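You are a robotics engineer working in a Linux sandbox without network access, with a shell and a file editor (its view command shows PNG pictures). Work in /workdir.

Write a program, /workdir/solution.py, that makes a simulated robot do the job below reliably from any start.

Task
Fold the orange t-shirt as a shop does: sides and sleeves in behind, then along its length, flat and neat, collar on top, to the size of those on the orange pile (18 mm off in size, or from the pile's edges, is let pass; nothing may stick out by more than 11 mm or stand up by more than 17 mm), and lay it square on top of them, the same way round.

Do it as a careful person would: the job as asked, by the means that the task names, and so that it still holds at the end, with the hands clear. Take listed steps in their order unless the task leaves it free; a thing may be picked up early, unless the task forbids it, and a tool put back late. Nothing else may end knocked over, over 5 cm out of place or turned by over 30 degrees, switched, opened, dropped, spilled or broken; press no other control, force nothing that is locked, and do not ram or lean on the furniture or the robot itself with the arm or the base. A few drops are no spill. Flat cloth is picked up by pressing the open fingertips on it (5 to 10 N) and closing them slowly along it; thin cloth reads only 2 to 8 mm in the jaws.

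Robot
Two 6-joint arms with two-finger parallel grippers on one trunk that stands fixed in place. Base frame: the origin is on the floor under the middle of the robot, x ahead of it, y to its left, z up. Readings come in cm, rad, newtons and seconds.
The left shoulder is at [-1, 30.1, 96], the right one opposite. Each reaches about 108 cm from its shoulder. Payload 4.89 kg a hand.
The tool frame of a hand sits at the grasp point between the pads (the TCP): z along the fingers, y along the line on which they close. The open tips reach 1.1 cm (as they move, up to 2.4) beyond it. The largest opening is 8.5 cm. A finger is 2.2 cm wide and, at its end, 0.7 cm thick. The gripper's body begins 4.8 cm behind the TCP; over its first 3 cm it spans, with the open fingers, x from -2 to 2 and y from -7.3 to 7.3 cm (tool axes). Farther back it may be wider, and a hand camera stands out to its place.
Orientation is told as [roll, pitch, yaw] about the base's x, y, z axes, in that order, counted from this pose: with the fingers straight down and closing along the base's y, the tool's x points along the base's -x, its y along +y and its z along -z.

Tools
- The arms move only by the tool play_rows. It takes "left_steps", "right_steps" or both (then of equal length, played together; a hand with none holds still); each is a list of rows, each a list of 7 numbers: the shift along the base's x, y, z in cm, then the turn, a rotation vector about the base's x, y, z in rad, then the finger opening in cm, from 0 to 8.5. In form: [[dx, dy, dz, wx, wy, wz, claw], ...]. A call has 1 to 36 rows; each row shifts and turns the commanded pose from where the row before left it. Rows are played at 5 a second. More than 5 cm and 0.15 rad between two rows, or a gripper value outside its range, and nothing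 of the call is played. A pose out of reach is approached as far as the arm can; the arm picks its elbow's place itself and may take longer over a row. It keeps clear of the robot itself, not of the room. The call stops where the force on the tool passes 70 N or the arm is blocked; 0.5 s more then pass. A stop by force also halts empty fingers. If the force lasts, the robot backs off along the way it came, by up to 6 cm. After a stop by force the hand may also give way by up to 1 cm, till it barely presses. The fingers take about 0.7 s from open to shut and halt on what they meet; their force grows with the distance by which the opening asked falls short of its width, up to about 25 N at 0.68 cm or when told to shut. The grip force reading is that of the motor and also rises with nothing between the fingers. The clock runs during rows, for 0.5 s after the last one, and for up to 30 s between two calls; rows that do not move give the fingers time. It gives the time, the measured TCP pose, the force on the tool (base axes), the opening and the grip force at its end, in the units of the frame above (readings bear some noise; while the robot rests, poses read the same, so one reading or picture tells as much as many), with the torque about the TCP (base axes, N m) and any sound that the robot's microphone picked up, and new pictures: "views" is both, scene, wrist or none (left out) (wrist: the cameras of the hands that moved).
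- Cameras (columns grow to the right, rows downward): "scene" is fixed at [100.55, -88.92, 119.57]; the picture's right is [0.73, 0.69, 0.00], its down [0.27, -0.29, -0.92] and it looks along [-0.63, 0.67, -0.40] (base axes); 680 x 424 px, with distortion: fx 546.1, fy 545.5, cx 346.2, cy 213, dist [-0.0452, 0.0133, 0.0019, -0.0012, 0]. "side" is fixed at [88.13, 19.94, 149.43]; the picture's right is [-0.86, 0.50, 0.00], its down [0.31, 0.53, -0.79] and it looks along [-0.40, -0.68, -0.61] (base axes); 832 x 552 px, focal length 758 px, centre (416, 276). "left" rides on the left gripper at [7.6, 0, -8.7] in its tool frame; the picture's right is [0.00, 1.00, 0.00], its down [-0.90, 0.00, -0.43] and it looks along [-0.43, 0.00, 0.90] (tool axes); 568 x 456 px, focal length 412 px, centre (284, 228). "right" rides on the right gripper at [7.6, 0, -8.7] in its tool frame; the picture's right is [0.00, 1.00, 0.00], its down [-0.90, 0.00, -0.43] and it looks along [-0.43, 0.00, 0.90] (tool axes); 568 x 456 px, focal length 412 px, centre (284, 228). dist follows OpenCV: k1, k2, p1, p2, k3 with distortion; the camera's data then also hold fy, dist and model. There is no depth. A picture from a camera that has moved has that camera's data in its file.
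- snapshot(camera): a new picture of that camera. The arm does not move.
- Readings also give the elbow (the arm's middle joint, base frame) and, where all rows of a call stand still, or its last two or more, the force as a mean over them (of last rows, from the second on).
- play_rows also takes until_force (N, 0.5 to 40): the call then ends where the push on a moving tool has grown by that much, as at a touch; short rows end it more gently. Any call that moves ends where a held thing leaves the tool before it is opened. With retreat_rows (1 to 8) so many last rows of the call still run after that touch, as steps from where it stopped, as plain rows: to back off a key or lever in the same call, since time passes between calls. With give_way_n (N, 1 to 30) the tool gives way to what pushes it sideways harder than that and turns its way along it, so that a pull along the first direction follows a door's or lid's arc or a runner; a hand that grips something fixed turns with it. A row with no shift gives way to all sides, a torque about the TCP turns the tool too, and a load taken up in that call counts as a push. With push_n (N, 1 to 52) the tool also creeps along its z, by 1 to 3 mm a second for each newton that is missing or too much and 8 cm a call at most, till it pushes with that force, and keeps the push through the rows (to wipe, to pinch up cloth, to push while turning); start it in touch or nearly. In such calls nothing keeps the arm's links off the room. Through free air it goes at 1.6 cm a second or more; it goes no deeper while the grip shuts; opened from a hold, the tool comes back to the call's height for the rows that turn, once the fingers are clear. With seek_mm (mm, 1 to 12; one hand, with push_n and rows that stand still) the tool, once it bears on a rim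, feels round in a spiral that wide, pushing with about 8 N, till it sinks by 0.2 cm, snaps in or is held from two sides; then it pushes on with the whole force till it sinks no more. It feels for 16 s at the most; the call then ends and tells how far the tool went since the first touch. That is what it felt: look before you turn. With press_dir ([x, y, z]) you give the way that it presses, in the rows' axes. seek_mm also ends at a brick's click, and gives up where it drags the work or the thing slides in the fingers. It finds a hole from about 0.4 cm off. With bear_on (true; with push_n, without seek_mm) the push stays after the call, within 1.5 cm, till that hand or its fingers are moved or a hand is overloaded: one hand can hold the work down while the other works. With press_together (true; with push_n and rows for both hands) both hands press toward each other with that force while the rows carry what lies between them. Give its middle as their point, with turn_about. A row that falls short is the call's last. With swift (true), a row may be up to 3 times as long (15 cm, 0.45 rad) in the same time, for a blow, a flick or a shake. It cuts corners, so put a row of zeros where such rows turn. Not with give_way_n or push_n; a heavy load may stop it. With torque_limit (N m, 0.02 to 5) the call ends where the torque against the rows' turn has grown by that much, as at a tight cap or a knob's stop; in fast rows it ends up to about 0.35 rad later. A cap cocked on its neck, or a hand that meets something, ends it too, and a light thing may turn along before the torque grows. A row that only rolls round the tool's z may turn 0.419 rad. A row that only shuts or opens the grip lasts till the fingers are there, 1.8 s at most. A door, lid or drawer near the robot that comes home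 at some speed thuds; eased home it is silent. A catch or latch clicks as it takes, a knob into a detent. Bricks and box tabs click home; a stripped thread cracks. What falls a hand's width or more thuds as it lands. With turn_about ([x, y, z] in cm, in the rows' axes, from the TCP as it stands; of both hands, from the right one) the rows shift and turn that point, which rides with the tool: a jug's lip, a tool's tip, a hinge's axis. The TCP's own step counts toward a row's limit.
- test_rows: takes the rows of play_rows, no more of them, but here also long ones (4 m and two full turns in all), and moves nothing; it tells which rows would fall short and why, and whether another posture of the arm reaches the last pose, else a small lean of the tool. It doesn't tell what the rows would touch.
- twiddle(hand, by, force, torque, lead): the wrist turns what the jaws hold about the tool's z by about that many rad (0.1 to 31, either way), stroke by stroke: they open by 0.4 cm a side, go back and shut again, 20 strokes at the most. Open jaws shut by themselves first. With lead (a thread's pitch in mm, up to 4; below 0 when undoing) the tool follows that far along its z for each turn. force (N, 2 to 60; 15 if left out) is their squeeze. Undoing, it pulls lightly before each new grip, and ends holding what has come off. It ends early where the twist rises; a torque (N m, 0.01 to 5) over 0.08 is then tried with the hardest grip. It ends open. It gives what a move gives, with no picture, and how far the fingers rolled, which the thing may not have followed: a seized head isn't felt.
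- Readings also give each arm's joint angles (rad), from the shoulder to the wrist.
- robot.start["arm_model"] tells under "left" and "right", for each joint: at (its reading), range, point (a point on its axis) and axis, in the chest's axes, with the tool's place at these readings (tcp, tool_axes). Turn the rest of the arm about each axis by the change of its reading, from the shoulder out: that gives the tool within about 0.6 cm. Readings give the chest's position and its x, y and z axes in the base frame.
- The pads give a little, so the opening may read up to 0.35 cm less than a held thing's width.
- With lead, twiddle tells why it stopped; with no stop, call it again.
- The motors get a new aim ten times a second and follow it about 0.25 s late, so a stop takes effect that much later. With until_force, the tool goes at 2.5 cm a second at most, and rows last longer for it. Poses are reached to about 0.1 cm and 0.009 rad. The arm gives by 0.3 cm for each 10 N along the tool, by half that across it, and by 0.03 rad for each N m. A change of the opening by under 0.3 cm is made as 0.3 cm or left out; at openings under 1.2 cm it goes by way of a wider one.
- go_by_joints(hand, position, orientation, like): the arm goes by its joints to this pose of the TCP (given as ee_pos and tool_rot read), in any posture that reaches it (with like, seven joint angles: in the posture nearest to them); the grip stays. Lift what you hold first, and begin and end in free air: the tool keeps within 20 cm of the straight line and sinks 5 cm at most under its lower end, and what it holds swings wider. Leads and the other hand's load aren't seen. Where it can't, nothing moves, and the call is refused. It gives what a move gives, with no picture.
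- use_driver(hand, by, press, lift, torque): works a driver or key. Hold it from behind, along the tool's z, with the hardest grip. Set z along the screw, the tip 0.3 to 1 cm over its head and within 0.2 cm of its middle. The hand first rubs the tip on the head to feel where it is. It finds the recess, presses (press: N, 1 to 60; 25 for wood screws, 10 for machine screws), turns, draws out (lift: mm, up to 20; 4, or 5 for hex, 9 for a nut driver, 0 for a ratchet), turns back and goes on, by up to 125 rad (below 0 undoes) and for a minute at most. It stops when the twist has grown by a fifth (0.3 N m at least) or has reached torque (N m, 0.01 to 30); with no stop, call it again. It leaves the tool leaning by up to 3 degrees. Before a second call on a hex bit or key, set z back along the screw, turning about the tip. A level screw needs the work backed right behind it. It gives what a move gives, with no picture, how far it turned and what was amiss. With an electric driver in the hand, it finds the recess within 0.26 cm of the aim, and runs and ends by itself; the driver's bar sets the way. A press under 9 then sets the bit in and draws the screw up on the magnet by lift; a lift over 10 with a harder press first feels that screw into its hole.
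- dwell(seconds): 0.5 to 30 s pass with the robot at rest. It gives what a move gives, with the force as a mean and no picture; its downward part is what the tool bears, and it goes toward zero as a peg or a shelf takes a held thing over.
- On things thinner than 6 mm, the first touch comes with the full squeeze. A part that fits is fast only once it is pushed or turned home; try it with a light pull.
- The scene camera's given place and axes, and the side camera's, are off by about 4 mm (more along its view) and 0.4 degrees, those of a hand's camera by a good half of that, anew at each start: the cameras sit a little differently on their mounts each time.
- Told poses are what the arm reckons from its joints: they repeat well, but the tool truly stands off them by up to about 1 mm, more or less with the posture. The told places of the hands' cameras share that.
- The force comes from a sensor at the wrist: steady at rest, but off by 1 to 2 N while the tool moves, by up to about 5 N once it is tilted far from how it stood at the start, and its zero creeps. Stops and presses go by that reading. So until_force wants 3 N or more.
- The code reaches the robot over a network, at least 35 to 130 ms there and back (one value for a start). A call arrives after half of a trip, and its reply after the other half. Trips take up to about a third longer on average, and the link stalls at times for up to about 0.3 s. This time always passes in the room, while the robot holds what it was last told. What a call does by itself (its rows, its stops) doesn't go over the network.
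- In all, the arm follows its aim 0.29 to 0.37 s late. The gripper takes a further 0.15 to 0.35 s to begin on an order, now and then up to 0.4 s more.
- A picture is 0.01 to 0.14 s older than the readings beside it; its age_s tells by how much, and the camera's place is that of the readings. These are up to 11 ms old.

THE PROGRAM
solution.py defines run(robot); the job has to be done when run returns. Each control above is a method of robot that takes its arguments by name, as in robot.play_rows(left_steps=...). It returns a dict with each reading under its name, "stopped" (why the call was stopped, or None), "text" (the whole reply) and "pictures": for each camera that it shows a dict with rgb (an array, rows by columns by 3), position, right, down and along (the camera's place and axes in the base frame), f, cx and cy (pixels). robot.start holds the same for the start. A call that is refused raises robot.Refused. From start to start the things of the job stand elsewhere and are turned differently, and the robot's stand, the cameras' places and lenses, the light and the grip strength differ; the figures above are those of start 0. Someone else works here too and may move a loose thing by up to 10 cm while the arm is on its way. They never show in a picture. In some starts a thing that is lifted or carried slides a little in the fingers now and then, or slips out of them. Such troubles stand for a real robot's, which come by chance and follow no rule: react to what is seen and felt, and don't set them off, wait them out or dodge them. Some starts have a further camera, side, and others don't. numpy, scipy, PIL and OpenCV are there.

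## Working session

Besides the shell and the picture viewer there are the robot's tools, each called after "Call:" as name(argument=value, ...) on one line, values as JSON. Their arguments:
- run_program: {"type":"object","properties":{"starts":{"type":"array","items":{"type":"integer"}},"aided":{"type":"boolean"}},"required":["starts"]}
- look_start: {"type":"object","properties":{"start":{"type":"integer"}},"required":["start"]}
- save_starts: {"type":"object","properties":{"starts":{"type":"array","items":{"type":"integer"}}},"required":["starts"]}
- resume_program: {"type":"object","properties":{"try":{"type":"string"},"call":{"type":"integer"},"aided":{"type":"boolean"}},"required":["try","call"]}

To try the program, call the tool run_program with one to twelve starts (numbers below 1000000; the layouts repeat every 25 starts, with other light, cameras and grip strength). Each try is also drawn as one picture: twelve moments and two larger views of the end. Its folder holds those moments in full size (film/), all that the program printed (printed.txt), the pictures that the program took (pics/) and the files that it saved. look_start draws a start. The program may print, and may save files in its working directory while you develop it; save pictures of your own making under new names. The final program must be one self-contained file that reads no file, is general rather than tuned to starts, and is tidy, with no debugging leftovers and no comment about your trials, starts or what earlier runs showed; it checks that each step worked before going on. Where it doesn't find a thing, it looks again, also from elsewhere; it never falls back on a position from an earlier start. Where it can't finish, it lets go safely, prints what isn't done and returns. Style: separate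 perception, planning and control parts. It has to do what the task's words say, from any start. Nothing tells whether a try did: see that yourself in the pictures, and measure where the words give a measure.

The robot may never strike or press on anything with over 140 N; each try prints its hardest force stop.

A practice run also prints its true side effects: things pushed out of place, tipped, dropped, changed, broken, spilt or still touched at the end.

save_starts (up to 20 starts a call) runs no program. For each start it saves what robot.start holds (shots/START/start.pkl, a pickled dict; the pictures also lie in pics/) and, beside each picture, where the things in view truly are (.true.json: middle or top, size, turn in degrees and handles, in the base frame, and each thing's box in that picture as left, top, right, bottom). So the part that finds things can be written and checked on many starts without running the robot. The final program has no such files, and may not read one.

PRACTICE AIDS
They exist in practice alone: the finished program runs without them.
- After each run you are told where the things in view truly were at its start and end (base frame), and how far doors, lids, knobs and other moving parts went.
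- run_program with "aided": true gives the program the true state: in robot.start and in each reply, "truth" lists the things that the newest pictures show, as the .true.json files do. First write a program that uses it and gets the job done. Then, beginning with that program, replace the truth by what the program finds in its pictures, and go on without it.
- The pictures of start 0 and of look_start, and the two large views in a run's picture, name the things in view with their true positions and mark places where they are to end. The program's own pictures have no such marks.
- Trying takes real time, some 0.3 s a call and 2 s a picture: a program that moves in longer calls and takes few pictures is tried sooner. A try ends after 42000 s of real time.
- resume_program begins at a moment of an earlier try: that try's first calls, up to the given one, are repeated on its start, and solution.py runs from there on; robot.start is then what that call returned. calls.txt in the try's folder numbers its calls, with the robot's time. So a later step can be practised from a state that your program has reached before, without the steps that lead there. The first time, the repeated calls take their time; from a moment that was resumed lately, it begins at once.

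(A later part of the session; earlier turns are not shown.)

```bash
cd /workdir && cat dev/a_geom.py dev/b_percep.py
```

```text
"""Unfolds a heaped t-shirt, folds it as a shop does and lays it on the pile.

Lengths are in cm and angles in rad, in the robot's base frame.
"""
import contextlib
import functools
import itertools
from dataclasses import dataclass

import cv2
import numpy as np
from scipy import ndimage, optimize, stats
from scipy.spatial.transform import Rotation

HANDS = ("left", "right")
SIDE = {"left": 1, "right": -1}
UP = np.array([0.0, 0.0, 1.0])


class Mishap(Exception):
    """A step did not go as it should."""


class EmptyPinch(Mishap):
    """The fingers shut on nothing."""


# ---------------------------------------------------------------- geometry
def unit(v):
    v = np.asarray(v, float)
    return v / np.maximum(np.linalg.norm(v, axis=-1, keepdims=True), 1e-9)


def normal_of(v):
    """The plane vector turned a quarter turn to the left."""
    return np.array([-v[1], v[0]])


def heading(angle):
    return np.stack([np.cos(angle), np.sin(angle)], -1)


def angle_of(v):
    return np.arctan2(v[..., 1], v[..., 0])


def wrap(angle, period=2 * np.pi):
    return (angle + period / 2) % period - period / 2


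def distance(a, b):
    return np.linalg.norm(np.asarray(a) - b, axis=-1)


def at_height(xy, z):
    xy = np.asarray(xy, float)[..., :2]
    return np.concatenate([xy, np.broadcast_to(z, xy.shape[:-1])[..., None]], -1)


class Frame:
    """A place and a direction on the table: v runs along `up`, u to the left of it."""

    def __init__(self, origin, up):
        self.origin, self.up = np.array(origin, float), unit(up)
        self.side = normal_of(self.up)

    def direction(self, uv):
        uv = np.asarray(uv, float)
        return uv[..., :1] * self.side + uv[..., 1:] * self.up

    def world(self, uv):
        return self.origin + self.direction(uv)

    def local(self, xy):
        offset = np.asarray(xy, float) - self.origin
        return np.stack([offset @ self.side, offset @ self.up], -1)


@dataclass
class Box:
    """A rectangle round the origin of a frame: width along u, length along v."""
    frame: Frame
    size: np.ndarray

    def outside(self, xy):
        """How far points lie outside it, below zero inside."""
        return (np.abs(self.frame.local(xy)) - self.size / 2).max(-1)


# ---------------------------------------------------------------- perception
CELL = 0.25
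MAP_X, MAP_Y = (12.0, 124.0), (-112.0, 96.0)
MAP_SHAPE = (int((MAP_X[1] - MAP_X[0]) / CELL), int((MAP_Y[1] - MAP_Y[0]) / CELL))


def cell_to_xy(rows, cols):
    return np.stack([MAP_X[1] - np.asarray(rows) * CELL, MAP_Y[1] - np.asarray(cols) * CELL], -1)


def xy_to_cell(xy):
    xy = np.asarray(xy, float)
    return (MAP_X[1] - xy[..., 0]) / CELL, (MAP_Y[1] - xy[..., 1]) / CELL


MAP_XY = cell_to_xy(*np.indices(MAP_SHAPE))


def project(picture, points):
    offset = np.asarray(points, float) - picture["position"]
    depth = np.maximum(offset @ picture["along"], 1e-3)
    u = picture["f"] * (offset @ picture["right"]) / depth + picture["cx"]
    v = picture["f"] * (offset @ picture["down"]) / depth + picture["cy"]
    return np.clip(np.stack([u, v], -1) - 0.5, -10, 2000).astype(np.float32)


def clear_of_fingers(picture):
    """The pixels of a hand camera that the open fingers don't cover."""
    height, width = picture["rgb"].shape[:2]
    clear = np.ones((height, width), np.uint8)
    outline = np.array([(-0.32, 0.125), (-0.44, 0.125), (-0.8, 0.45), (-0.8, 0.7), (-0.44, 0.7), (-0.305, 0.3)])
    for side in (1, -1):
        corners = outline * (side, 1) * picture["f"] + (picture["cx"], picture["cy"])
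        cv2.fillPoly(clear, [corners.astype(np.int32)], 0)
    clear[:2] = clear[-2:] = clear[:, :2] = clear[:, -2:] = 0
    return clear


def flatten(picture, z):
    """A hand camera's picture laid on the level plane z, and how steeply it sees each cell."""
    points = at_height(MAP_XY, z)
    pixels = project(picture, points)
    rgb = cv2.remap(np.asarray(picture["rgb"]), pixels, None, cv2.INTER_LINEAR)
    seen = cv2.remap(clear_of_fingers(picture), pixels, None, cv2.INTER_NEAREST)
    offset = picture["position"] - points
    return rgb, seen * offset[..., 2] / np.linalg.norm(offset, axis=-1)


def orange(rgb):
    r, g, b = np.moveaxis(cv2.GaussianBlur(rgb, (0, 0), 0.6).astype(np.float32), -1, 0)
    return (r - g > 0.17 * (r + g)) & (r - b > 0.3 * (r + b)) & (r > 28)


def disc(radius):
    size = 2 * int(round(radius / CELL)) + 1
    return cv2.getStructuringElement(cv2.MORPH_ELLIPSE, (size, size))


def grown(mask, radius):
    change = cv2.dilate if radius > 0 else cv2.erode
    return change(mask.astype(np.uint8), disc(abs(radius))) > 0


class TopView:
    """The table from above, joined from hand-camera pictures."""

    def __init__(self, pictures, z):
        self.layers, steepness = map(np.array, zip(*(flatten(p, z) for p in pictures)))
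        self.rgb = np.take_along_axis(self.layers, steepness.argmax(0)[None, ..., None], 0)[0]
        self.covered = steepness > 0
        self.seen = self.covered.any(0)
        self.rgb[~self.seen] = 0
        self.orange = orange(self.rgb) & self.seen
        self.pale = self.seen & (self.rgb[..., 2] > 0.6 * self.rgb[..., 0])

    def blobs(self, without=False, least_area=120.0):
        """The patches of orange cloth, largest first."""
        labels, _ = ndimage.label(grown(grown(self.orange > without, 0.3), -0.3))
        areas = np.bincount(labels.ravel()) * CELL ** 2
        return [ndimage.binary_fill_holes(labels == i) for i in np.argsort(-areas) if i and areas[i] > least_area]

    def shows_all_of(self, mask):
        return self.seen[grown(mask, 0.75)].all()

    def misses(self, box):
        """Whether bare table shows where a box of cloth should be."""
        return (self.seen & ~self.orange & (box.outside(MAP_XY) < -3)).sum() * CELL ** 2 > 25


def points_of(mask):
    return MAP_XY[mask]


def table_bounds(view, inside):
    """Near, far and left edge of the light table top round a place on it; None for one that isn't seen."""
    brightness = np.log(np.array([cv2.GaussianBlur(layer.mean(2), (0, 0), 1.0) for layer in view.layers]) + 5)
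    brightness[~np.array([grown(seen & ~grown(view.orange, 3), -1) for seen in view.covered])] = np.nan
    row, col = (int(c) for c in xy_to_cell(inside))

    def edge(lanes, start, step):
        drops = (lanes - np.roll(lanes, -6 * step, 0)).reshape(len(lanes), -1)
        score = np.array([np.nanmedian(drop) if np.isfinite(drop).sum() > 30 else 0 for drop in drops])
        index = np.arange(start, len(score) - 7 if step > 0 else 7, step)
        hits = np.flatnonzero(score[index] > 0.12)
        if not len(hits):
            return None
        first = index[hits[0]:hits[0] + 8]
        return first[score[first].argmax()] + 3 * step

    lengthwise = np.moveaxis(brightness[:, :, max(col - 120, 0):col + 80], 1, 0)
    crosswise = np.moveaxis(brightness[:, max(row - 60, 0):row + 80], 2, 0)
    edges = ((MAP_X, edge(lengthwise, row, 1)), (MAP_X, edge(lengthwise, row, -1)), (MAP_Y, edge(crosswise, col, -1)))
    return [None if cell is None else limits[1] - cell * CELL for limits, cell in edges]


def weave_of(picture):
    """The fine pattern in a hand camera's picture."""
    grey = np.log(np.asarray(picture["rgb"], np.float32)[..., :2].sum(2) + 10)
    return (cv2.GaussianBlur(grey, (0, 0), 0.5) - cv2.GaussianBlur(grey, (0, 0), 3)) * clear_of_fingers(picture)


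class Relief:
    """The heights of the orange cloth round a frame's origin, found by matching its weave between pictures."""
    STEP, REACH = 0.125, 18.0

    def __init__(self, pictures, frame, lowest, highest):
        axis = np.arange(-self.REACH, self.REACH, self.STEP)
        self.uv = np.stack(np.meshgrid(axis, axis, indexing="ij"), -1)
        self.xy, self.pictures = frame.world(self.uv), pictures
        levels, weaves = np.arange(lowest, highest, 0.1), [weave_of(p) for p in pictures]
        agreement = np.array([self.agreement(weaves, z) for z in levels])
        self.z = ndimage.median_filter(levels[agreement.argmax(0)], 5)
        inside = [cv2.erode(orange(np.asarray(p["rgb"])).astype(np.uint8), np.ones((5, 5), np.uint8)) | 1 - clear_of_fingers(p)
                  for p in pictures]
        self.known = (agreement.max(0) > 0.3) & np.all(self.laid(inside, self.z), 0)

    def laid(self, images, z):
        return [cv2.remap(image, project(p, at_height(self.xy, z)), None, cv2.INTER_LINEAR) for image, p in zip(images, self.pictures)]

    def agreement(self, weaves, z):
        """How well the pictures agree about each cell if it lies at the level z: 1 is fully."""
        def blur(image, radius):
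            return cv2.GaussianBlur(image, (0, 0), radius / self.STEP) + 1e-7

        layers = [layer / np.sqrt(blur(layer ** 2, 0.4) + 1e-6) for layer in self.laid(weaves, z)]
        return (blur(sum(layers) ** 2, 0.6) / blur(sum(layer ** 2 for layer in layers), 0.6) - 1) / (len(layers) - 1)

    def heights(self, half_size):
        """The known heights within a rectangle round the origin."""
        heights = self.z[self.known & (np.abs(self.uv) < half_size).all(-1)]
        if len(heights) * self.STEP ** 2 < 20:
            raise Mishap("the cloth's height can't be seen")
        return heights

    def top(self):
        """The level of the cloth's top."""
        return np.median(self.heights(9))

    def hump(self, size):
        """How far the highest place of a folded shirt stands above the level of its top."""
        return np.percentile(self.heights(size / 2 + 1), 99.8) - self.top()

    def spot_above(self, level):
        """The place (x, y, z) deepest inside the cloth that lies above a level; None if there is hardly any."""
        raised = self.known & (self.z > level)
        share = cv2.GaussianBlur(raised.astype(np.float32), (0, 0), 3 / self.STEP) * raised
        cell = np.unravel_index(share.argmax(), share.shape)
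        return at_height(self.xy[cell], self.z[cell]) if share[cell] > 0.25 else None
```

```bash
cd /workdir && cat dev/b2_shape.py
```

```text
# The shirt lying flat, in cm: u across it, v from the hem toward the collar.
HEM_CORNER, CUFF_CORNER, COLLAR_CORNER = np.array([17.0, 0.0]), np.array([26.5, 34.0]), np.array([5.5, 46.4])
HALF_OUTLINE = np.array([HEM_CORNER, (16.5, 27.5), (19.3, 26.0), CUFF_CORNER, (14.5, 42.0), (6.4, 45.4), COLLAR_CORNER, (0, 45.1)])
OUTLINE = np.vstack([HALF_OUTLINE, HALF_OUTLINE[-2::-1] * (-1, 1)])
SHIRT_MIDDLE, PRINT_MIDDLE = np.array([0.0, 23.5]), np.array([0.0, 27.0])
MIRROR = np.array([-1, 1])


def shirt_top(u):
    """How far the shirt reaches from its hem at a distance from its middle line."""
    return np.interp(np.abs(u), *HALF_OUTLINE[:2:-1].T)


def distance_field(mask):
    """Signed distance in cm from a mask's border, below zero inside."""
    return ((ndimage.distance_transform_edt(~mask) - ndimage.distance_transform_edt(mask)) * CELL).astype(np.float32)


def sample(field, rows, cols):
    return ndimage.map_coordinates(field, [rows, cols], order=1, mode="nearest")


def outline_field():
    canvas = np.zeros((320, 320), np.uint8)
    cv2.fillPoly(canvas, [np.round((OUTLINE - SHIRT_MIDDLE + 40) / CELL * 16).astype(np.int32)], 1, shift=4)
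    return distance_field(canvas > 0) + CELL / 2


OUTLINE_FIELD = outline_field()


def outside_shirt(uv):
    """How far points of the shirt's own plane lie outside its outline."""
    cells = (uv - SHIRT_MIDDLE + 40) / CELL
    return sample(OUTLINE_FIELD, cells[..., 1], cells[..., 0])


class Drape:
    """The shirt on the table, doubled over along one crease at most."""

    def __init__(self, centre, angle, crease_angle=0.0, crease_offset=99.0):
        self.frame = Frame(np.asarray(centre) - SHIRT_MIDDLE[1] * heading(angle), heading(angle))
        self.crease_normal, self.crease_offset = heading(crease_angle), crease_offset
        self.match = 0.0

    def beyond_crease(self, uv):
        return (uv - SHIRT_MIDDLE) @ self.crease_normal - self.crease_offset

    def mirrored(self, uv):
        return uv - 2 * self.beyond_crease(uv)[..., None] * self.crease_normal

    def place(self, uv):
        """Where points of the shirt lie on the table."""
        uv = np.asarray(uv, float)
        return self.frame.world(np.where(self.beyond_crease(uv)[..., None] > 0, self.mirrored(uv), uv))

    def cover(self, xy, softness):
        """1 where the shirt covers the table, 0 elsewhere."""
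        uv = self.frame.local(xy)
        outside = np.maximum(self.beyond_crease(uv), np.minimum(outside_shirt(uv), outside_shirt(self.mirrored(uv))))
        return np.clip(0.5 - outside / softness, 0, 1)


COARSE_GRID = np.stack(np.meshgrid(*[np.arange(-36, 36.1, 1.5)] * 2), -1).reshape(-1, 2)


@functools.cache
def drape_catalogue():
    """Outlines of the shirt with all sorts of creases, each centred on its own middle."""
    entries, covers = [], []
    for crease_angle in np.radians(np.arange(0, 360, 6)):
        for offset in np.arange(0, 29, 1.5):
            weights = Drape((0, 0), 0, crease_angle, offset).cover(COARSE_GRID, 1.5)
            centre = -weights @ COARSE_GRID / weights.sum()
            entries.append((centre, crease_angle, offset))
            covers.append(Drape(centre, 0, crease_angle, offset).cover(COARSE_GRID, 1.5))
    return entries, np.array(covers, np.float32)


def refine_drape(mask_field, points, guess):
    """Adjusts a drape's numbers (angles are scaled to cm at 20 cm) till it covers the mask best."""
    seen = np.clip(0.5 - sample(mask_field, *xy_to_cell(points)), 0, 1)

    def build(p):
        return Drape(p[:2], p[2] / 20, *((p[3] / 20, p[4]) if len(p) > 3 else ()))

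    def mismatch(p):
        cover = build(p).cover(points, 1.0)
        return np.abs(cover - seen).sum() / np.maximum(cover, seen).sum()

    simplex = np.vstack([guess, guess + 1.2 * np.eye(len(guess))])
    result = optimize.minimize(mismatch, guess, method="Nelder-Mead", options=dict(initial_simplex=simplex, xatol=0.05, fatol=1e-4))
    drape = build(result.x)
    drape.match = 1 - result.fun
    return drape


def fit_drapes(mask):
    """The flat shirt that explains a mask best, and the best creased ones."""
    field, middle = distance_field(mask), points_of(mask).mean(0)
    points = MAP_XY[::4, ::4][field[::4, ::4] < 9]
    angles = np.radians(np.arange(0, 360, 5))
    turned = np.array([np.clip(0.5 - sample(field, *xy_to_cell(Frame(middle, heading(a)).world(COARSE_GRID[:, ::-1])))
                               / 1.5, 0, 1) for a in angles], np.float32)
    entries, covers = drape_catalogue()
    common = covers @ turned.T
    matches = common / (covers.sum(1)[:, None] + turned.sum(1) - common)
    creased = []
    for _ in range(6):
        entry, turn = np.unravel_index(matches.argmax(), matches.shape)
        centre, crease_angle, offset = entries[entry]
        start = Frame(middle, heading(angles[turn])).world(centre[::-1])
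        creased.append(refine_drape(field, points, np.array([*start, 20 * angles[turn], 20 * crease_angle, offset])))
        matches[:, np.abs(wrap(angles - angles[turn])) < 0.3] = 0
    flat = max((refine_drape(field, points, np.array([*middle, 20 * a])) for a in np.arange(6) * np.pi / 3), key=lambda d: d.match)
    return flat, sorted(creased, key=lambda d: -d.match)


@dataclass
class Corner:
    """A corner of the cloth's outline; `fill` is 0.25 at a right angle and 0.5 at a straight edge."""
    tip: np.ndarray
    inward: np.ndarray
    fill: float


def corners_of(mask, radius=3.5):
    kernel = disc(radius).astype(np.float32)
    fill = cv2.filter2D(mask.astype(np.float32), -1, kernel / kernel.sum())
    border = mask & ~grown(mask, -CELL)
    tips, fills, points = points_of(border), fill[border], points_of(mask)
    corners = []
    for i in np.argsort(fills):
        if fills[i] > 0.42 and corners:
            break
        if fills[i] <= fills[distance(tips, tips[i]) < 3].min() and all(distance(c.tip, tips[i]) > 3 for c in corners):
            inward = unit(points[distance(points, tips[i]) < radius].mean(0) - tips[i])
            corners.append(Corner(tips[i], inward, float(fills[i])))
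    return corners


class Cloth:
    """What a view from above tells about the loose shirt."""

    def __init__(self, view, mask):
        self.mask, self.points, self.pale = mask, points_of(mask), view.pale
        self.middle = self.points.mean(0)
        self.corners = corners_of(mask)
        self.print_points = points_of(grown(grown(mask, -1) & view.pale, -CELL))

    def drapes(self):
        return fit_drapes(self.mask)

    def face_up(self, drape):
        """Whether the part of a drape that is not doubled over shows its front; None if that can't be told."""
        shown = (distance(self.print_points, drape.place(PRINT_MIDDLE)) < 11).sum() * CELL ** 2
        overlaid = outside_shirt(drape.mirrored(PRINT_MIDDLE[None]))[0] < 2 or abs(drape.beyond_crease(PRINT_MIDDLE)) < 4
        if shown < 22 and overlaid:
            return None
        return bool(shown > 10) == bool(drape.beyond_crease(PRINT_MIDDLE) < 0)

    def extent(self, frame, axis, sign, across, band=0.6):
        """The outermost u (axis 0) or v (axis 1) of the cloth at a value of the other; 0 where there is none."""
        local = frame.local(self.points)
        lane = local[np.abs(local[:, 1 - axis] - across) < band, axis]
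        return sign * (sign * lane).max() if len(lane) else 0.0

    def profile(self, frame, axis, sign, spots):
        return np.array([self.extent(frame, axis, sign, spot) for spot in spots])

    def locate(self, up, low, high):
        """The shirt's frame, given roughly its `up` and that it is folded in at u = low and u = high (or infinity)."""
        shape = COARSE_GRID + SHIRT_MIDDLE
        shape = shape[(outside_shirt(shape) < 0) & (low < shape[:, 0]) & (shape[:, 0] < high)]
        frame = Frame(self.middle - Frame((0, 0), up).direction(shape.mean(0)), up)
        creases = [u for u in (low, high) if np.isfinite(u)]
        sides, spots = (creases, np.arange(4, 40, 3.0)) if creases else ((-16.8, 16.8), np.arange(4, 23, 2.0))
        for _ in range(3):
            offsets = np.mean([self.profile(frame, 0, np.sign(u), spots) - u for u in sides], 0)
            slope, offset = stats.siegelslopes(offsets, spots)
            frame = Frame(frame.world((offset, 0)), frame.direction((slope, 1)))
            frame = Frame(frame.world((0, np.median(self.profile(frame, 1, -1, np.arange(-8, 9, 2))))), frame.up)
        return frame

    def match(self, frame, low, high):
        """How well the cloth covers the outline of a shirt folded in at u = low and u = high."""
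        uv = frame.local(MAP_XY[::2, ::2]).reshape(-1, 2)
        wanted, seen = (outside_shirt(uv) < 0) & (low < uv[:, 0]) & (uv[:, 0] < high), self.mask[::2, ::2].ravel()
        return (wanted & seen).sum() / (wanted | seen).sum()

    def flat_frame(self):
        """The shirt's frame if its body lies flat, whatever the sleeves do; else None."""
        flat = self.drapes[0]
        if flat.match < 0.8:
            return None
        frame = self.locate(flat.frame.up, -np.inf, np.inf)
        across, along = np.array([-14.0, -10, -5.5, 0, 5.5, 10, 14]), (3, 8, 14, 20)
        flaws = [self.profile(frame, 1, -1, across), self.profile(frame, 1, 1, across[2:5]) - shirt_top(across[2:5]),
                 self.profile(frame, 0, 1, along) - self.profile(frame, 0, -1, along) - 33.5]
        return frame if np.abs(np.concatenate(flaws)).max() < 3.0 else None

    def box(self, up):
        """The rectangle round a folded shirt, with v nearest to `up`."""
        frame = box_round(self.mask).frame
        frame = Frame(frame.origin, max((frame.up, -frame.up, frame.side, -frame.side), key=lambda way: way @ up))
        spots = np.arange(-7, 8, 2.0)
        sides = [self.profile(frame, 0, sign, spots) for sign in (-1, 1)]
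        frame = Frame(frame.origin, frame.direction((stats.siegelslopes(np.mean(sides, 0), spots)[0], 1)))
        low, high = (np.array([np.median(self.profile(frame, 0, sign, spots)), self.extent(frame, 1, sign, 0, 8)]) for sign in (-1, 1))
        return Box(Frame(frame.world((low + high) / 2), frame.up), high - low)


def box_round(mask):
    """The least rectangle round a mask."""
    centre, size, degrees = cv2.minAreaRect(points_of(mask).astype(np.float32))
    return Box(Frame(centre, heading(np.radians(degrees))), np.array(size[::-1]))


def pile_likeness(mask):
    """How well a blob fills a rectangle of about a folded shirt's size."""
    size = box_round(mask).size
    return mask.sum() * CELL ** 2 / size.prod() if 17 < size.min() and size.max() < 31 else 0.0


def folded_shirt_box(view, mask):
    """The rectangle of a folded shirt, with v toward the end where the collar's seams show."""
    box = box_round(mask)
    grey = np.log(view.rgb[..., 0].astype(np.float32) + 5)
    seams = np.abs(cv2.GaussianBlur(grey, (0, 0), 1.0) - cv2.GaussianBlur(grey, (0, 0), 4.0))
    ways = []
    for sign in (1, -1):
        ways += [Box(Frame(box.frame.origin, sign * box.frame.up), box.size),
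                 Box(Frame(box.frame.origin, sign * box.frame.side), box.size[::-1])]
    plain = grown(mask, -2.2)

    def collar_signs(way):
        return seams[plain & (distance(MAP_XY, way.frame.world((0, way.size[1] / 2 - 3))) < 5.5)].mean()

    return max((w for w in ways if w.size[1] > w.size[0] - 0.5), key=collar_signs)


# Flaws are told by name as multiples of what is let pass.
def long_flaws(cloth, frame, low, high):
    """The flaws of a shirt that should be folded in at u = low and u = high (or infinity)."""
    flaws = {"the outline is wrong": (1 - cloth.match(frame, low, high)) / 0.15,
             "the hem is crooked": np.abs(cloth.profile(frame, 1, -1, np.arange(-8, 9, 2))).max() / 1.3}
    for u, name in ((low, "right"), (high, "left")):
        if np.isfinite(u):
            flaws[f"the {name} fold is crooked"] = np.abs(cloth.profile(frame, 0, np.sign(u), np.arange(3, 43, 3)) - u).max() / 1.3
        else:
            edge = np.abs(cloth.profile(frame, 0, np.sign(u), np.arange(3, 23, 3)))
            flaws[f"the {name} side is uneven"] = np.abs(edge - HEM_CORNER[0]).max() / 2.5
    return flaws


def print_flaw(cloth, box):
    shown = (cloth.pale & (box.outside(MAP_XY) < -2)).sum() * CELL ** 2
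    return {"the front isn't on top": 8 / max(shown, 1)}


def package_flaws(cloth, package, size, strip_length):
    """The flaws of the folded shirt on the table."""
    sides = [sign * cloth.profile(package.frame, 0, sign, np.arange(-9, 10, 2)) for sign in (1, -1)]
    return {"the size is wrong": np.abs(package.size - size).max() / 1.6,
            "the shoulders miss the hem": (2 * package.size[1] - strip_length + 1.1) / 2.6,
            "a side is crooked": np.abs(np.array(sides) - package.size[0] / 2).max() / 1.1, **print_flaw(cloth, package)}


def stack_flaws(cloth, relief, pile, pile_top):
    """The flaws of the shirt on the pile."""
    bare = np.mean(relief.heights(pile.size / 2 - 1.4) < pile_top + 0.2)
    return {"it sticks out": pile.outside(cloth.points).max() / 1.6, "it leaves the pile bare": bare / 0.06,
            "it stands up": relief.hump(pile.size) / 1.6, **print_flaw(cloth, pile)}
```

```bash
cd /workdir && cat dev/p_plan.py
```

```text
# ---------------------------------------------------------------- planning
ARM_BASE = {"left": np.array([6.0, 42.0]), "right": np.array([6.0, -42.0])}
SHOULDER_Z, ARM_LENGTH, WRIST_ASIDE, WRIST_AHEAD, TOOL_LENGTH = 96.0, 81.6, 13.4, 10.0, 24.2
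TIP_LENGTH, WIDE_OPEN = 2.4, 8.5
LEANS = np.array(sorted(np.arange(-0.7, 1.41, 0.05), key=abs))
NO_TILT = np.zeros(2)


def attitude(yaw=0.0, tilt=NO_TILT):
    """Tool turn: fingers down, yawed, then leaned so that they point along `tilt`, by its length."""
    return Rotation.from_rotvec([tilt[1], -tilt[0], 0]) * Rotation.from_rotvec(UP * yaw)


def finger_direction(tilt):
    lean = np.linalg.norm(tilt, axis=-1)
    return at_height(unit(tilt) * np.sin(lean)[..., None], -np.cos(lean))


def reach_margin(hand, tips, tilts):
    """How many cm the arm has to spare with its shut fingertips at these places."""
    fingers = finger_direction(tilts)
    wrist = tips - (TOOL_LENGTH + TIP_LENGTH) * fingers - at_height(ARM_BASE[hand], SHOULDER_Z)
    radius = np.hypot(wrist[..., 0], wrist[..., 1])
    outward = at_height(heading(angle_of(wrist) + SIDE[hand] * np.arcsin(np.minimum(WRIST_ASIDE / radius, 1))), 0)
    joint = wrist - WRIST_AHEAD * unit(np.cross(np.cross(UP, outward), -fingers))
    span = np.hypot((joint * outward).sum(-1), joint[..., 2])
    return np.minimum(ARM_LENGTH - span, radius - np.interp(tips[..., 2], (95, 125), (27, 20)))


def easy_tilt(hand, tips, wanted=NO_TILT, spare=2.0):
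    """The tilts nearest to the wanted one with which a hand gets to places, and the cm then lacking."""
    tips = np.asarray(tips, float)[..., None, :]
    tilts = wanted + LEANS[:, None] * unit(tips[..., :2] - ARM_BASE[hand])
    margins = np.minimum(reach_margin(hand, tips, tilts), spare)
    best = margins.argmax(-1)[..., None]
    return np.take_along_axis(tilts, best[..., None], -2)[..., 0, :], spare - np.take_along_axis(margins, best, -1)[..., 0]


def splay(tip, tips):
    """The tilt that keeps a wrist away from the other one when the hands work close together."""
    offset = (np.sum(tips, 0) - len(tips) * np.asarray(tip))[:2]
    return unit(offset) * np.clip((26 - np.linalg.norm(offset)) / 55, 0, 0.2)


def strain(hand, tips, lean_cost):
    """How awkward places are for a hand."""
    tilts, lacking = easy_tilt(hand, tips)
    return lean_cost * np.linalg.norm(tilts, axis=-1) + 6 * lacking


def pair_strain(left, right, z):
    """How awkward it is to pinch at two places at once."""
    slant = np.abs(wrap(angle_of(left - right) - np.pi / 2))
    return (strain("left", at_height(left, z), 20) + strain("right", at_height(right, z), 20)
            + 8 * np.maximum(slant - 0.9, 0) ** 2 + 100 * np.maximum(slant - 1.65, 0))


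def wrist_roll(hand, xy, yaw):
    """About how far a yaw takes the last joint from the middle of its range."""
    offset = np.asarray(xy) - ARM_BASE[hand]
    return yaw - angle_of(offset) - SIDE[hand] * np.arcsin(min(WRIST_ASIDE / np.linalg.norm(offset), 1))


@dataclass
class Table:
    z: float
    near: float
    far: float
    left: float


@dataclass
class Grasp:
    """A pinch at `xy` that raises a ridge of cloth, on a support `level` above the table.

    With `sweep`, one finger stays at xy and the other comes along that way to meet it, starting `dip` lower."""
    xy: np.ndarray
    ridge: np.ndarray
    opening: float = 3.6
    thickness: float = 0.3
    sweep: tuple = (0.0, 0.0)
    dip: float = 0.0
    force: float = 6.0
    level: float = 0.0


@dataclass
class Release:
    """The fingers open while the hands move `shift` along a way; then they stroke the pinched edge down along it."""
    way: tuple = (0.0, 0.0)
    opening: float = 3.2
    shift: float = 0.0
    stroke: float = 1.7


@dataclass
class Move:
    """Pinch, lift, part the hands by up to `slack` till the cloth is taut, lay and let go.

    `lift` and `lay` list (place of the fingertips, yaw) for each hand; the shirt ends round `outcome`."""
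    name: str
    grasps: dict
    yaws: dict
    lift: dict
    lay: dict
    release: Release
    outcome: np.ndarray
    slack: float = 0.0
    lift_speed: float = 22.0
    lay_speed: float = 19.0


def cheapest(options):
    """The choice with the least cost out of (cost, choice), or None."""
    return min(options, key=lambda option: option[0])[1] if options else None


def tip_grasp(corner):
    """Takes a corner between the fingers, from both its sides."""
    return Grasp(corner.tip + 1.9 * corner.inward, corner.inward, 4.6)


def edge_grasp(edge_point, inward, ridge, depth, thickness=0.3):
    """One finger pins the cloth and the other sweeps its edge up."""
    return Grasp(edge_point + depth * inward, ridge, depth + 1.3, thickness, inward)


def pinch_strain(grasps, table):
    overhang = sum(20 * max(table.near + 1 - g.xy[0], 0) for g in grasps.values())
    if len(grasps) == 2:
        return overhang + pair_strain(grasps["left"].xy, grasps["right"].xy, table.z)
    return overhang + sum(strain(hand, at_height(g.xy, table.z), 20) for hand, g in grasps.items())


def choose_yaws(grasps, ends):
    """The yaw for each pinch that suits the wrist, also where the hand ends (place, added yaw), cameras apart."""
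    yaws = {}
    for hand, grasp in grasps.items():
        end, turn = ends[hand]
        apart = sum(unit(grasp.xy - g.xy) * 40 / max(distance(grasp.xy, g.xy), 10) for g in grasps.values())

        def cost(yaw):
            roll = max(abs(wrist_roll(hand, grasp.xy, yaw)), abs(wrist_roll(hand, end, yaw + turn)))
            return 0.3 * roll + 30 * max(roll - 2.8, 0) + heading(yaw) @ apart

        yaws[hand] = min(wrap(angle_of(grasp.ridge), np.pi) + np.pi * np.arange(-1, 2), key=cost)
    return yaws


@dataclass
class Hang:
    """How the shirt hangs from hands a gap apart; points are (toward the left hand, down).

    `sequels` lists the choices for what follows, each as pairs of points to pinch."""
    gap: float
    outline: np.ndarray
    sequels: np.ndarray

    @property
    def depth(self):
        return self.outline[:, 1].max()


def hang_between(left, right, sequels, spare_gap):
    """The hang of the shirt from two of its points."""
    line = Frame((left + right) / 2, normal_of(right - left))

    def hung(points):
        local = line.local(points)
        return np.stack([local[..., 0], np.abs(local[..., 1])], -1)

    return Hang(distance(left, right) + spare_gap, hung(OUTLINE), hung(np.array(sequels)))


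ROUGH_HANG = Hang(56, np.array([(-28, 0), (28, 0), (-18, 36), (18, 36), (0, 38)]),
                  np.array([[[(-26, 0), (26, 0)], [(-9, 33), (9, 33)]]]))
STRING_HANG = Hang(0, np.array([(-5, -2), (5, -2), (-13, 40), (13, 40), (-10, 54), (10, 54)]), np.array([[[(0, 0), (0, 52)]]]))
LAY_EXTRA, LAY_HEIGHT = 3.0, 1.3


@dataclass
class Lay:
    """Where the hands end (their middle), the way they drag, and the way from the right one to the left."""
    end: np.ndarray
    drag: np.ndarray
    across: np.ndarray
    cost: float = 0.0


def choose_lay(hands, hang, ways, table, pile):
    """The best place to lay the shirt down. `ways` lists (angle of the drag, angle from right hand to left, cost)."""
    ends = np.meshgrid(np.arange(table.near, table.far, 2.5), np.arange(pile.frame.origin[1], table.left, 3.0))
    ends = np.stack(ends, -1).reshape(-1, 2)
    held_line = np.linspace((-0.5, 0), (0.5, 0), 6) * hang.gap
    rim = np.vstack([hang.outline, (hang.outline + np.roll(hang.outline, 1, 0)) / 2, held_line])
    options = []
    for drag_angle, across_angle, cost in ways:
        drag, across = heading(drag_angle), heading(across_angle)

        def laid(points, ends):
            return ends[:, None] + points[:, :1] * across - points[:, 1:] * drag

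        cloth = laid(rim, ends)
        room = np.min([cloth[..., 0] - table.near - 3, table.far - 8 - cloth[..., 0], table.left - 3 - cloth[..., 1],
                       pile.outside(cloth) - 6], axis=0).min(1)
        keep = np.argsort(-np.minimum(room, 0), kind="stable")[:max(40, (room > -3).sum())]
        costs = cost + 4 * np.maximum(-room[keep], 0) + 0.3 * np.maximum(6 - room[keep], 0)
        for hand in hands:
            low = ends[keep] + SIDE[hand] * across * hang.gap / 2
            costs += strain(hand, at_height(low, table.z + LAY_HEIGHT), 6)
            costs += strain(hand, at_height(low - (hang.depth + LAY_EXTRA) * drag, table.z + hang.depth + 2), 2)
        sequel_costs = []
        for sequel in hang.sequels:
            pairs = [laid(pair, ends[keep]).swapaxes(0, 1) for pair in sequel]
            sequel_costs.append(sum(np.minimum(pair_strain(a, b, table.z), pair_strain(b, a, table.z)) for a, b in pairs))
        costs += 0.6 * np.min(sequel_costs, 0) + 0.1 * np.mean(sequel_costs, 0)
        options.append((costs.min(), Lay(ends[keep][costs.argmin()], drag, across, costs.min())))
    return cheapest(options)


def pair_ways(senses, turns=range(-60, 61, 10), best_turn=0):
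    """Ways to lay with both hands, turned by degrees: sense -1 drags toward the robot, +1 away from it."""
    return [(turn + (np.pi if sense < 0 else 0), turn + np.pi / 2, 4 * (turn - np.radians(best_turn)) ** 2 + 0.5 * sense)
            for sense in senses for turn in np.radians(turns)]


STRING_WAYS = [(sign * np.pi / 2 + turn, turn, 8 * turn ** 2) for sign in (1, -1) for turn in (-0.3, 0, 0.3)]


def turning_sense(left, right, bulk):
    """The sense of the lay that turns a shirt over which is taken at two places, with its bulk at a third."""
    return 1 if normal_of(left - right) @ (bulk - right) < 0 else -1


class Hold:
    """Hands that carry the shirt as one: they keep their gap and swing round to the line of a lay."""

    def __init__(self, grasps, lay, spare_gap=0.0):
        self.start = np.mean([g.xy for g in grasps.values()], 0)
        if len(grasps) == 2:
            line = grasps["left"].xy - grasps["right"].xy
            self.gap, self.bearing = np.linalg.norm(line) + spare_gap, angle_of(line)
            self.swing = wrap(angle_of(lay.across) - self.bearing)
            self.turns = {h: self.swing + wrap(angle_of(-SIDE[h] * line) - angle_of(g.ridge)) for h, g in grasps.items()}
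        else:
            self.gap = self.bearing = self.swing = 0.0
            self.turns = {h: wrap(angle_of(-lay.drag) - angle_of(g.ridge), np.pi) for h, g in grasps.items()}
        self.yaws = choose_yaws(grasps, {h: (lay.end + SIDE[h] * lay.across * self.gap / 2, self.turns[h]) for h in grasps})

    def routes(self, path):
        """The hands' routes along a path of (their middle, z, share of the swing done)."""
        return {hand: [(at_height(middle + SIDE[hand] * self.gap / 2 * heading(self.bearing + share * self.swing), z),
                        yaw + share * self.turns[hand]) for middle, z, share in path] for hand, yaw in self.yaws.items()}


def hanging_move(name, grasps, middle, hang, lay, table):
    """Lifts the shirt over its middle till it hangs free, then draws it down onto the table."""
    hold, high = Hold(grasps, lay, -0.5), table.z + hang.depth + 2
    level = table.z + max(g.level for g in grasps.values())
    top = lay.end - (hang.depth + LAY_EXTRA) * lay.drag
    lift = [(hold.start, level + 3, 0), (hold.start + 0.6 * (middle - hold.start), level + 0.55 * (high - level), 0),
            (middle + 0.2 * (top - middle), high, 0.25), (top, high, 1)]
    descent = [(hang.depth + LAY_EXTRA, hang.depth + 2), *((LAY_EXTRA + k * hang.depth, 1 + k * hang.depth) for k in (0.75, 0.5, 0.25)),
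               (LAY_EXTRA + 1, LAY_HEIGHT + 1.2), (0, LAY_HEIGHT)]
    descent = [(lay.end - back * lay.drag, table.z + height, 1) for back, height in descent]
    slack = max(hang.gap - hold.gap, 0.5) if len(grasps) == 2 else 0.0
    return Move(name, grasps, hold.yaws, hold.routes(lift), hold.routes(descent), Release(lay.drag),
                lay.end - hang.depth / 2 * lay.drag, slack)


def string_move(cloth, table, pile, origin, shunned):
    """One hand lifts the shirt by a tip far from `origin` and draws it out along the table: its far end is then a corner."""
    lays = {hand: choose_lay([hand], STRING_HANG, STRING_WAYS, table, pile) for hand in HANDS}
    options = []
    for corner, hand in itertools.product(cloth.corners, HANDS):
        grasps = {hand: tip_grasp(corner)}
        cost = lays[hand].cost + pinch_strain(grasps, table) + 40 * corner.fill - 0.7 * distance(corner.tip, origin)
        cost += 15 * sum(distance(corner.tip, xy) < 5 for xy in shunned) + 30 * (pile.outside(corner.tip) < 4.5)
        options.append((cost, (grasps, lays[hand])))
    grasps, lay = cheapest(options)
    return hanging_move("string", grasps, cloth.middle, STRING_HANG, lay, table)


def unstack_move(xy, level, table, pile):
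    """The right hand takes the shirt off the pile and draws it out along the table."""
    grasps = {"right": Grasp(xy, pile.frame.side, 5.0, 1.0, level=level)}
    return hanging_move("string", grasps, xy, STRING_HANG, choose_lay(["right"], STRING_HANG, STRING_WAYS, table, pile), table)


def ends_move(cloth, table, pile):
    """Both hands take a drawn-out shirt by its ends; None if it is too short for that."""
    ends = cheapest([(25 * (a.fill + b.fill) - distance(a.tip, b.tip), (a, b)) for a, b in itertools.permutations(cloth.corners, 2)
                     if a.tip[1] > b.tip[1] + 15 and distance(a.tip, b.tip) > 39])
    if ends is None:
        return None
    lay = choose_lay(HANDS, ROUGH_HANG, pair_ways((-1, 1)), table, pile)
    return hanging_move("ends", dict(zip(HANDS, map(tip_grasp, ends))), cloth.middle, ROUGH_HANG, lay, table)


def key_grasp(cloth, drape, key, partner):
    """The pinch at a hem or cuff corner of a drape and its doubt; None if the corner isn't laid bare."""
    expected = drape.place(key)
    inward = unit(drape.place(key + 3 * unit(SHIRT_MIDDLE + (0, 4) - key)) - expected)
    near_crease = abs(drape.beyond_crease(key)) < 5
    if not near_crease and outside_shirt(drape.mirrored(key[None]))[0] < 1.5:
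        return None
    doubts = [(0.35 * distance(c.tip, expected) + 2 * (1 - c.inward @ inward) + 12 * max(c.fill - 0.27, 0), i)
              for i, c in enumerate(cloth.corners) if distance(c.tip, expected) < 9]
    if not doubts:
        return None
    doubt, index = min(doubts)
    corner = cloth.corners[index]
    if near_crease or drape.match < 0.83 or doubt > 1.8 or key[1] > 0:
        return tip_grasp(corner), doubt
    ridge = unit(drape.place(key + unit(partner - key)) - expected)
    into = normal_of(ridge) * np.sign(normal_of(ridge) @ inward)
    along = corner.tip + 1.4 * ridge
    return edge_grasp(along + cloth.extent(Frame(along, into), 1, -1, 0, 0.8) * into, into, ridge, 2.0), doubt


HEM_PAIR, CUFF_PAIR = (HEM_CORNER, HEM_CORNER * MIRROR), (CUFF_CORNER, CUFF_CORNER * MIRROR)
CORNER_PAIRS = [
    ("hem", HEM_PAIR, 0.0, [[[(u, 1), (u, 43)]] for u in (10.5, -10.5)]),
    ("cuffs", CUFF_PAIR, 2.5, [[HEM_PAIR]]),
    ("side", (HEM_CORNER, CUFF_CORNER), 5.0, [[CUFF_PAIR]]),
    ("side", (HEM_CORNER * MIRROR, CUFF_CORNER * MIRROR), 5.0, [[CUFF_PAIR]]),
]


def corner_move(cloth, table, pile, recent):
    """Both hands take two neighbouring corners, at best the hem's, to lay the shirt face up; None if none are seen."""
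    flat, creased = cloth.drapes
    options = []
    for drape, (name, (a, b), cost, sequels) in itertools.product([flat, *creased], CORNER_PAIRS):
        taken = [key_grasp(cloth, drape, a, b), key_grasp(cloth, drape, b, a)]
        if drape.match < 0.79 or None in taken or distance(taken[0][0].xy, taken[1][0].xy) < 17:
            continue
        if taken[0][0].xy[1] < taken[1][0].xy[1]:
            a, b, taken = b, a, taken[::-1]
        grasps = {"left": taken[0][0], "right": taken[1][0]}
        cost += 30 * (1 - drape.match) + 90 * (creased[0].match - drape.match) + taken[0][1] + taken[1][1]
        cost += 0.2 * pinch_strain(grasps, table) + 5 * recent.count(name)
        senses, face_up = (-1, 1), cloth.face_up(drape)
        if face_up is not None and name == "hem":
            senses = (turning_sense(*drape.frame.world([a, b, SHIRT_MIDDLE])) * (-1 if face_up else 1),)
        if cost < 17:
            options.append((cost, (name, grasps, hang_between(a, b, sequels, -2.5), senses)))
    if not options:
        return None
    name, grasps, hang, senses = cheapest(options)
    return hanging_move(name, grasps, cloth.middle, hang, choose_lay(HANDS, hang, pair_ways(senses), table, pile), table)


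def spreading_move(cloth, table, pile, done, failed):
    """The next move toward a flat shirt, after the moves that were done and those that have failed since."""
    shunned = [g.xy for move in failed for g in move.grasps.values()]
    origin, move = cloth.middle, None
    if len(failed) < 2 and done and done[-1].name == "string":
        origin, move = next(iter(done[-1].lay.values()))[-1][0][:2], ends_move(cloth, table, pile)
    elif len(failed) < 2:
        move = corner_move(cloth, table, pile, [] if cloth.flat_frame else [m.name for m in done[-2:]])
    return move or string_move(cloth, table, pile, origin, shunned)


def crease_move(cloth, frame, width, table, pile):
    """Both hands take the flat shirt on the line of the first fold and turn it face down, collar toward the robot.

    The side and its sleeve then lie folded in on its back. Returns the move and the way toward the collar after it."""
    options, line = [], width / 2 + 0.2
    for sign in (1, -1):
        hem_u = cloth.extent(frame, 0, sign, 3) - sign * (HEM_CORNER[0] - line)
        hem = np.array([hem_u, cloth.extent(frame, 1, -1, hem_u) + 1.4])
        shoulder = np.array([sign * line, cloth.extent(frame, 1, 1, sign * line) - 1.9])
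        spots = sign * np.arange(9, 16, 2)
        flaw = np.abs(cloth.profile(frame, 1, 1, spots) - shirt_top(spots)).mean() + 0.5 * abs(hem[0] - shoulder[0])
        sequels = [[[key * (-sign, 1) for key in (HEM_CORNER, CUFF_CORNER)], [(8, -4), (-8, -4)], [(8, 42), (-8, 42)]]]
        for a, b, lean in ((hem, shoulder, -1), (shoulder, hem, 1)):
            left, right, bulk = frame.world([a, b, SHIRT_MIDDLE])
            if pair_strain(left, right, table.z) > pair_strain(right, left, table.z) + 15:
                continue
            grasps = {"left": Grasp(left, -lean * frame.up), "right": Grasp(right, lean * frame.up)}
            hang = hang_between(a, b, sequels, 2.0)
            ways = pair_ways([turning_sense(left, right, bulk)], lean * np.arange(20, 61, 5), lean * 40)
            lay = choose_lay(HANDS, hang, ways, table, pile)
            options.append((pinch_strain(grasps, table) + 3 * flaw + lay.cost, (grasps, hang, lay, lean)))
    grasps, hang, lay, lean = cheapest(options)
    return hanging_move("crease", grasps, cloth.middle, hang, lay, table), lean * lay.across


def fold_move(name, grasps, targets, arcs, release, outcome, speed, table):
    """Gives two pinches to the hands that they suit and carries them to targets on arcs of (share of the way, height)."""
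    def cost(order):
        return sum(pair_strain(*(places[i] for i in order), table.z) for places in ([g.xy for g in grasps], targets))

    index = dict(zip(HANDS, min(((0, 1), (1, 0)), key=cost)))
    taken = {hand: grasps[i] for hand, i in index.items()}
    yaws = choose_yaws(taken, {hand: (targets[i], 0.0) for hand, i in index.items()})
    routes = {hand: [(at_height(grasps[i].xy + share * (targets[i] - grasps[i].xy), table.z + height), yaws[hand])
                     for share, height in arcs[i]] for hand, i in index.items()}
    return Move(name, taken, yaws, {}, routes, release, outcome, lay_speed=speed)


def side_fold(cloth, frame, line, table):
    """Folds the side beyond u = line in, by its hem corner and its cuff."""
    sign, local = np.sign(line), frame.local(cloth.points)
    hem_v, outward = cloth.extent(frame, 1, -1, sign * 13.5) + 1.6, sign * local[:, 0]
    hem = frame.world((cloth.extent(frame, 0, sign, hem_v + 0.5), hem_v))
    cuff = frame.world((sign * outward.max(), local[outward > outward.max() - 1.5, 1].mean()))
    grasps = [edge_grasp(point, -sign * frame.side, frame.up, depth) for point, depth in ((hem, 2.0), (cuff, 2.8))]
    targets = [frame.world((2 * line, 0) + frame.local(g.xy) * MIRROR) for g in grasps]
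    angles = np.linspace(0, np.pi, 9)[1:]
    shares = (1 - np.cos(angles)) / 2
    arcs = [list(zip(shares, 1.5 * shares + 0.375 * distance(g.xy, target) * np.sin(angles))) for g, target in zip(grasps, targets)]
    return fold_move("side fold", grasps, targets, arcs, Release(-sign * frame.side), frame.world(SHIRT_MIDDLE), 16, table)


LENGTH_FOLD_ARC = [(0.02, 2.5), (0.12, 6.3), (0.3, 9.5), (0.5, 10), (0.8, 10), (0.92, 8.4), (0.98, 5), (1, 2.2)]


def length_fold(cloth, frame, table):
    """Folds the shoulders down to the hem, which brings the collar on top. The low arc keeps the sleeves in place."""
    depth, grasps = 3.0, []
    for sign in (1, -1):
        u = cloth.extent(frame, 0, sign, 40) - sign * 1.9
        grasps.append(edge_grasp(frame.world((u, cloth.extent(frame, 1, 1, u, 0.3))), -frame.up, frame.side, depth, 0.7))
    held = frame.local([g.xy for g in grasps])
    targets = frame.world((0, held[:, 1].mean() + depth + 0.4) - held * MIRROR)
    return fold_move("length fold", grasps, targets, [LENGTH_FOLD_ARC] * 2, Release(-frame.up, shift=1.6, stroke=3.0),
                     frame.world((0, 12)), 20, table)


def stack_move(cloth, package, pile, pile_top, table):
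    """Both hands scoop up all layers of the folded shirt at its collar end, let it hang and lay it on the pile."""
    frame, depth, grasps = package.frame, 4.4, {}
    for hand in HANDS:
        u = SIDE[hand] * (package.size[0] / 2 - 2.0)
        grasps[hand] = Grasp(frame.world((u, cloth.extent(frame, 1, 1, u, 0.4) - depth)), -SIDE[hand] * frame.side,
                             depth + 1.1, 1.0, -frame.up, dip=0.45, force=10.0)
    held = frame.local([g.xy for g in grasps.values()])[:, 1].mean()
    length = held + package.size[1] / 2
    lay = Lay(pile.frame.world((0, held + 0.5)), pile.frame.up, pile.frame.side)
    hold, high, run = Hold(grasps, lay), pile_top + length + 3, length - 0.8
    back, top = -0.9 * length * frame.up, lay.end - run * lay.drag
    lift = [(hold.start + back * (1 - np.cos(a)), table.z + 0.5 + length * np.sin(a), 0) for a in (0.15, 0.5, 0.9, 1.3)]
    lift += [(hold.start + back, high, 0), (top, high, 1)]
    descent = [(top + run * np.sin(a) ** 1.6 * lay.drag, pile_top + 2.2 + (length - 2.2) * abs(np.cos(a)) ** 1.6, 1)
               for a in np.linspace(0, np.pi / 2, 9)]
    return Move("stack", grasps, hold.yaws, hold.routes(lift), hold.routes(descent), Release(lay.drag, WIDE_OPEN - 0.5, stroke=0.0),
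                pile.frame.origin, lift_speed=16, lay_speed=12)


def bare_spot(view, table, near):
    """The place on the table, well clear of all cloth and its edges, that is nearest to a given one."""
    x, y = np.moveaxis(MAP_XY, -1, 0)
    bare = view.seen & ~grown(view.orange, 12) & (x > table.near + 6) & (x < table.far - 20) & (y < table.left - 6)
    return min(points_of(bare)[::7], key=lambda xy: distance(xy, near))
```

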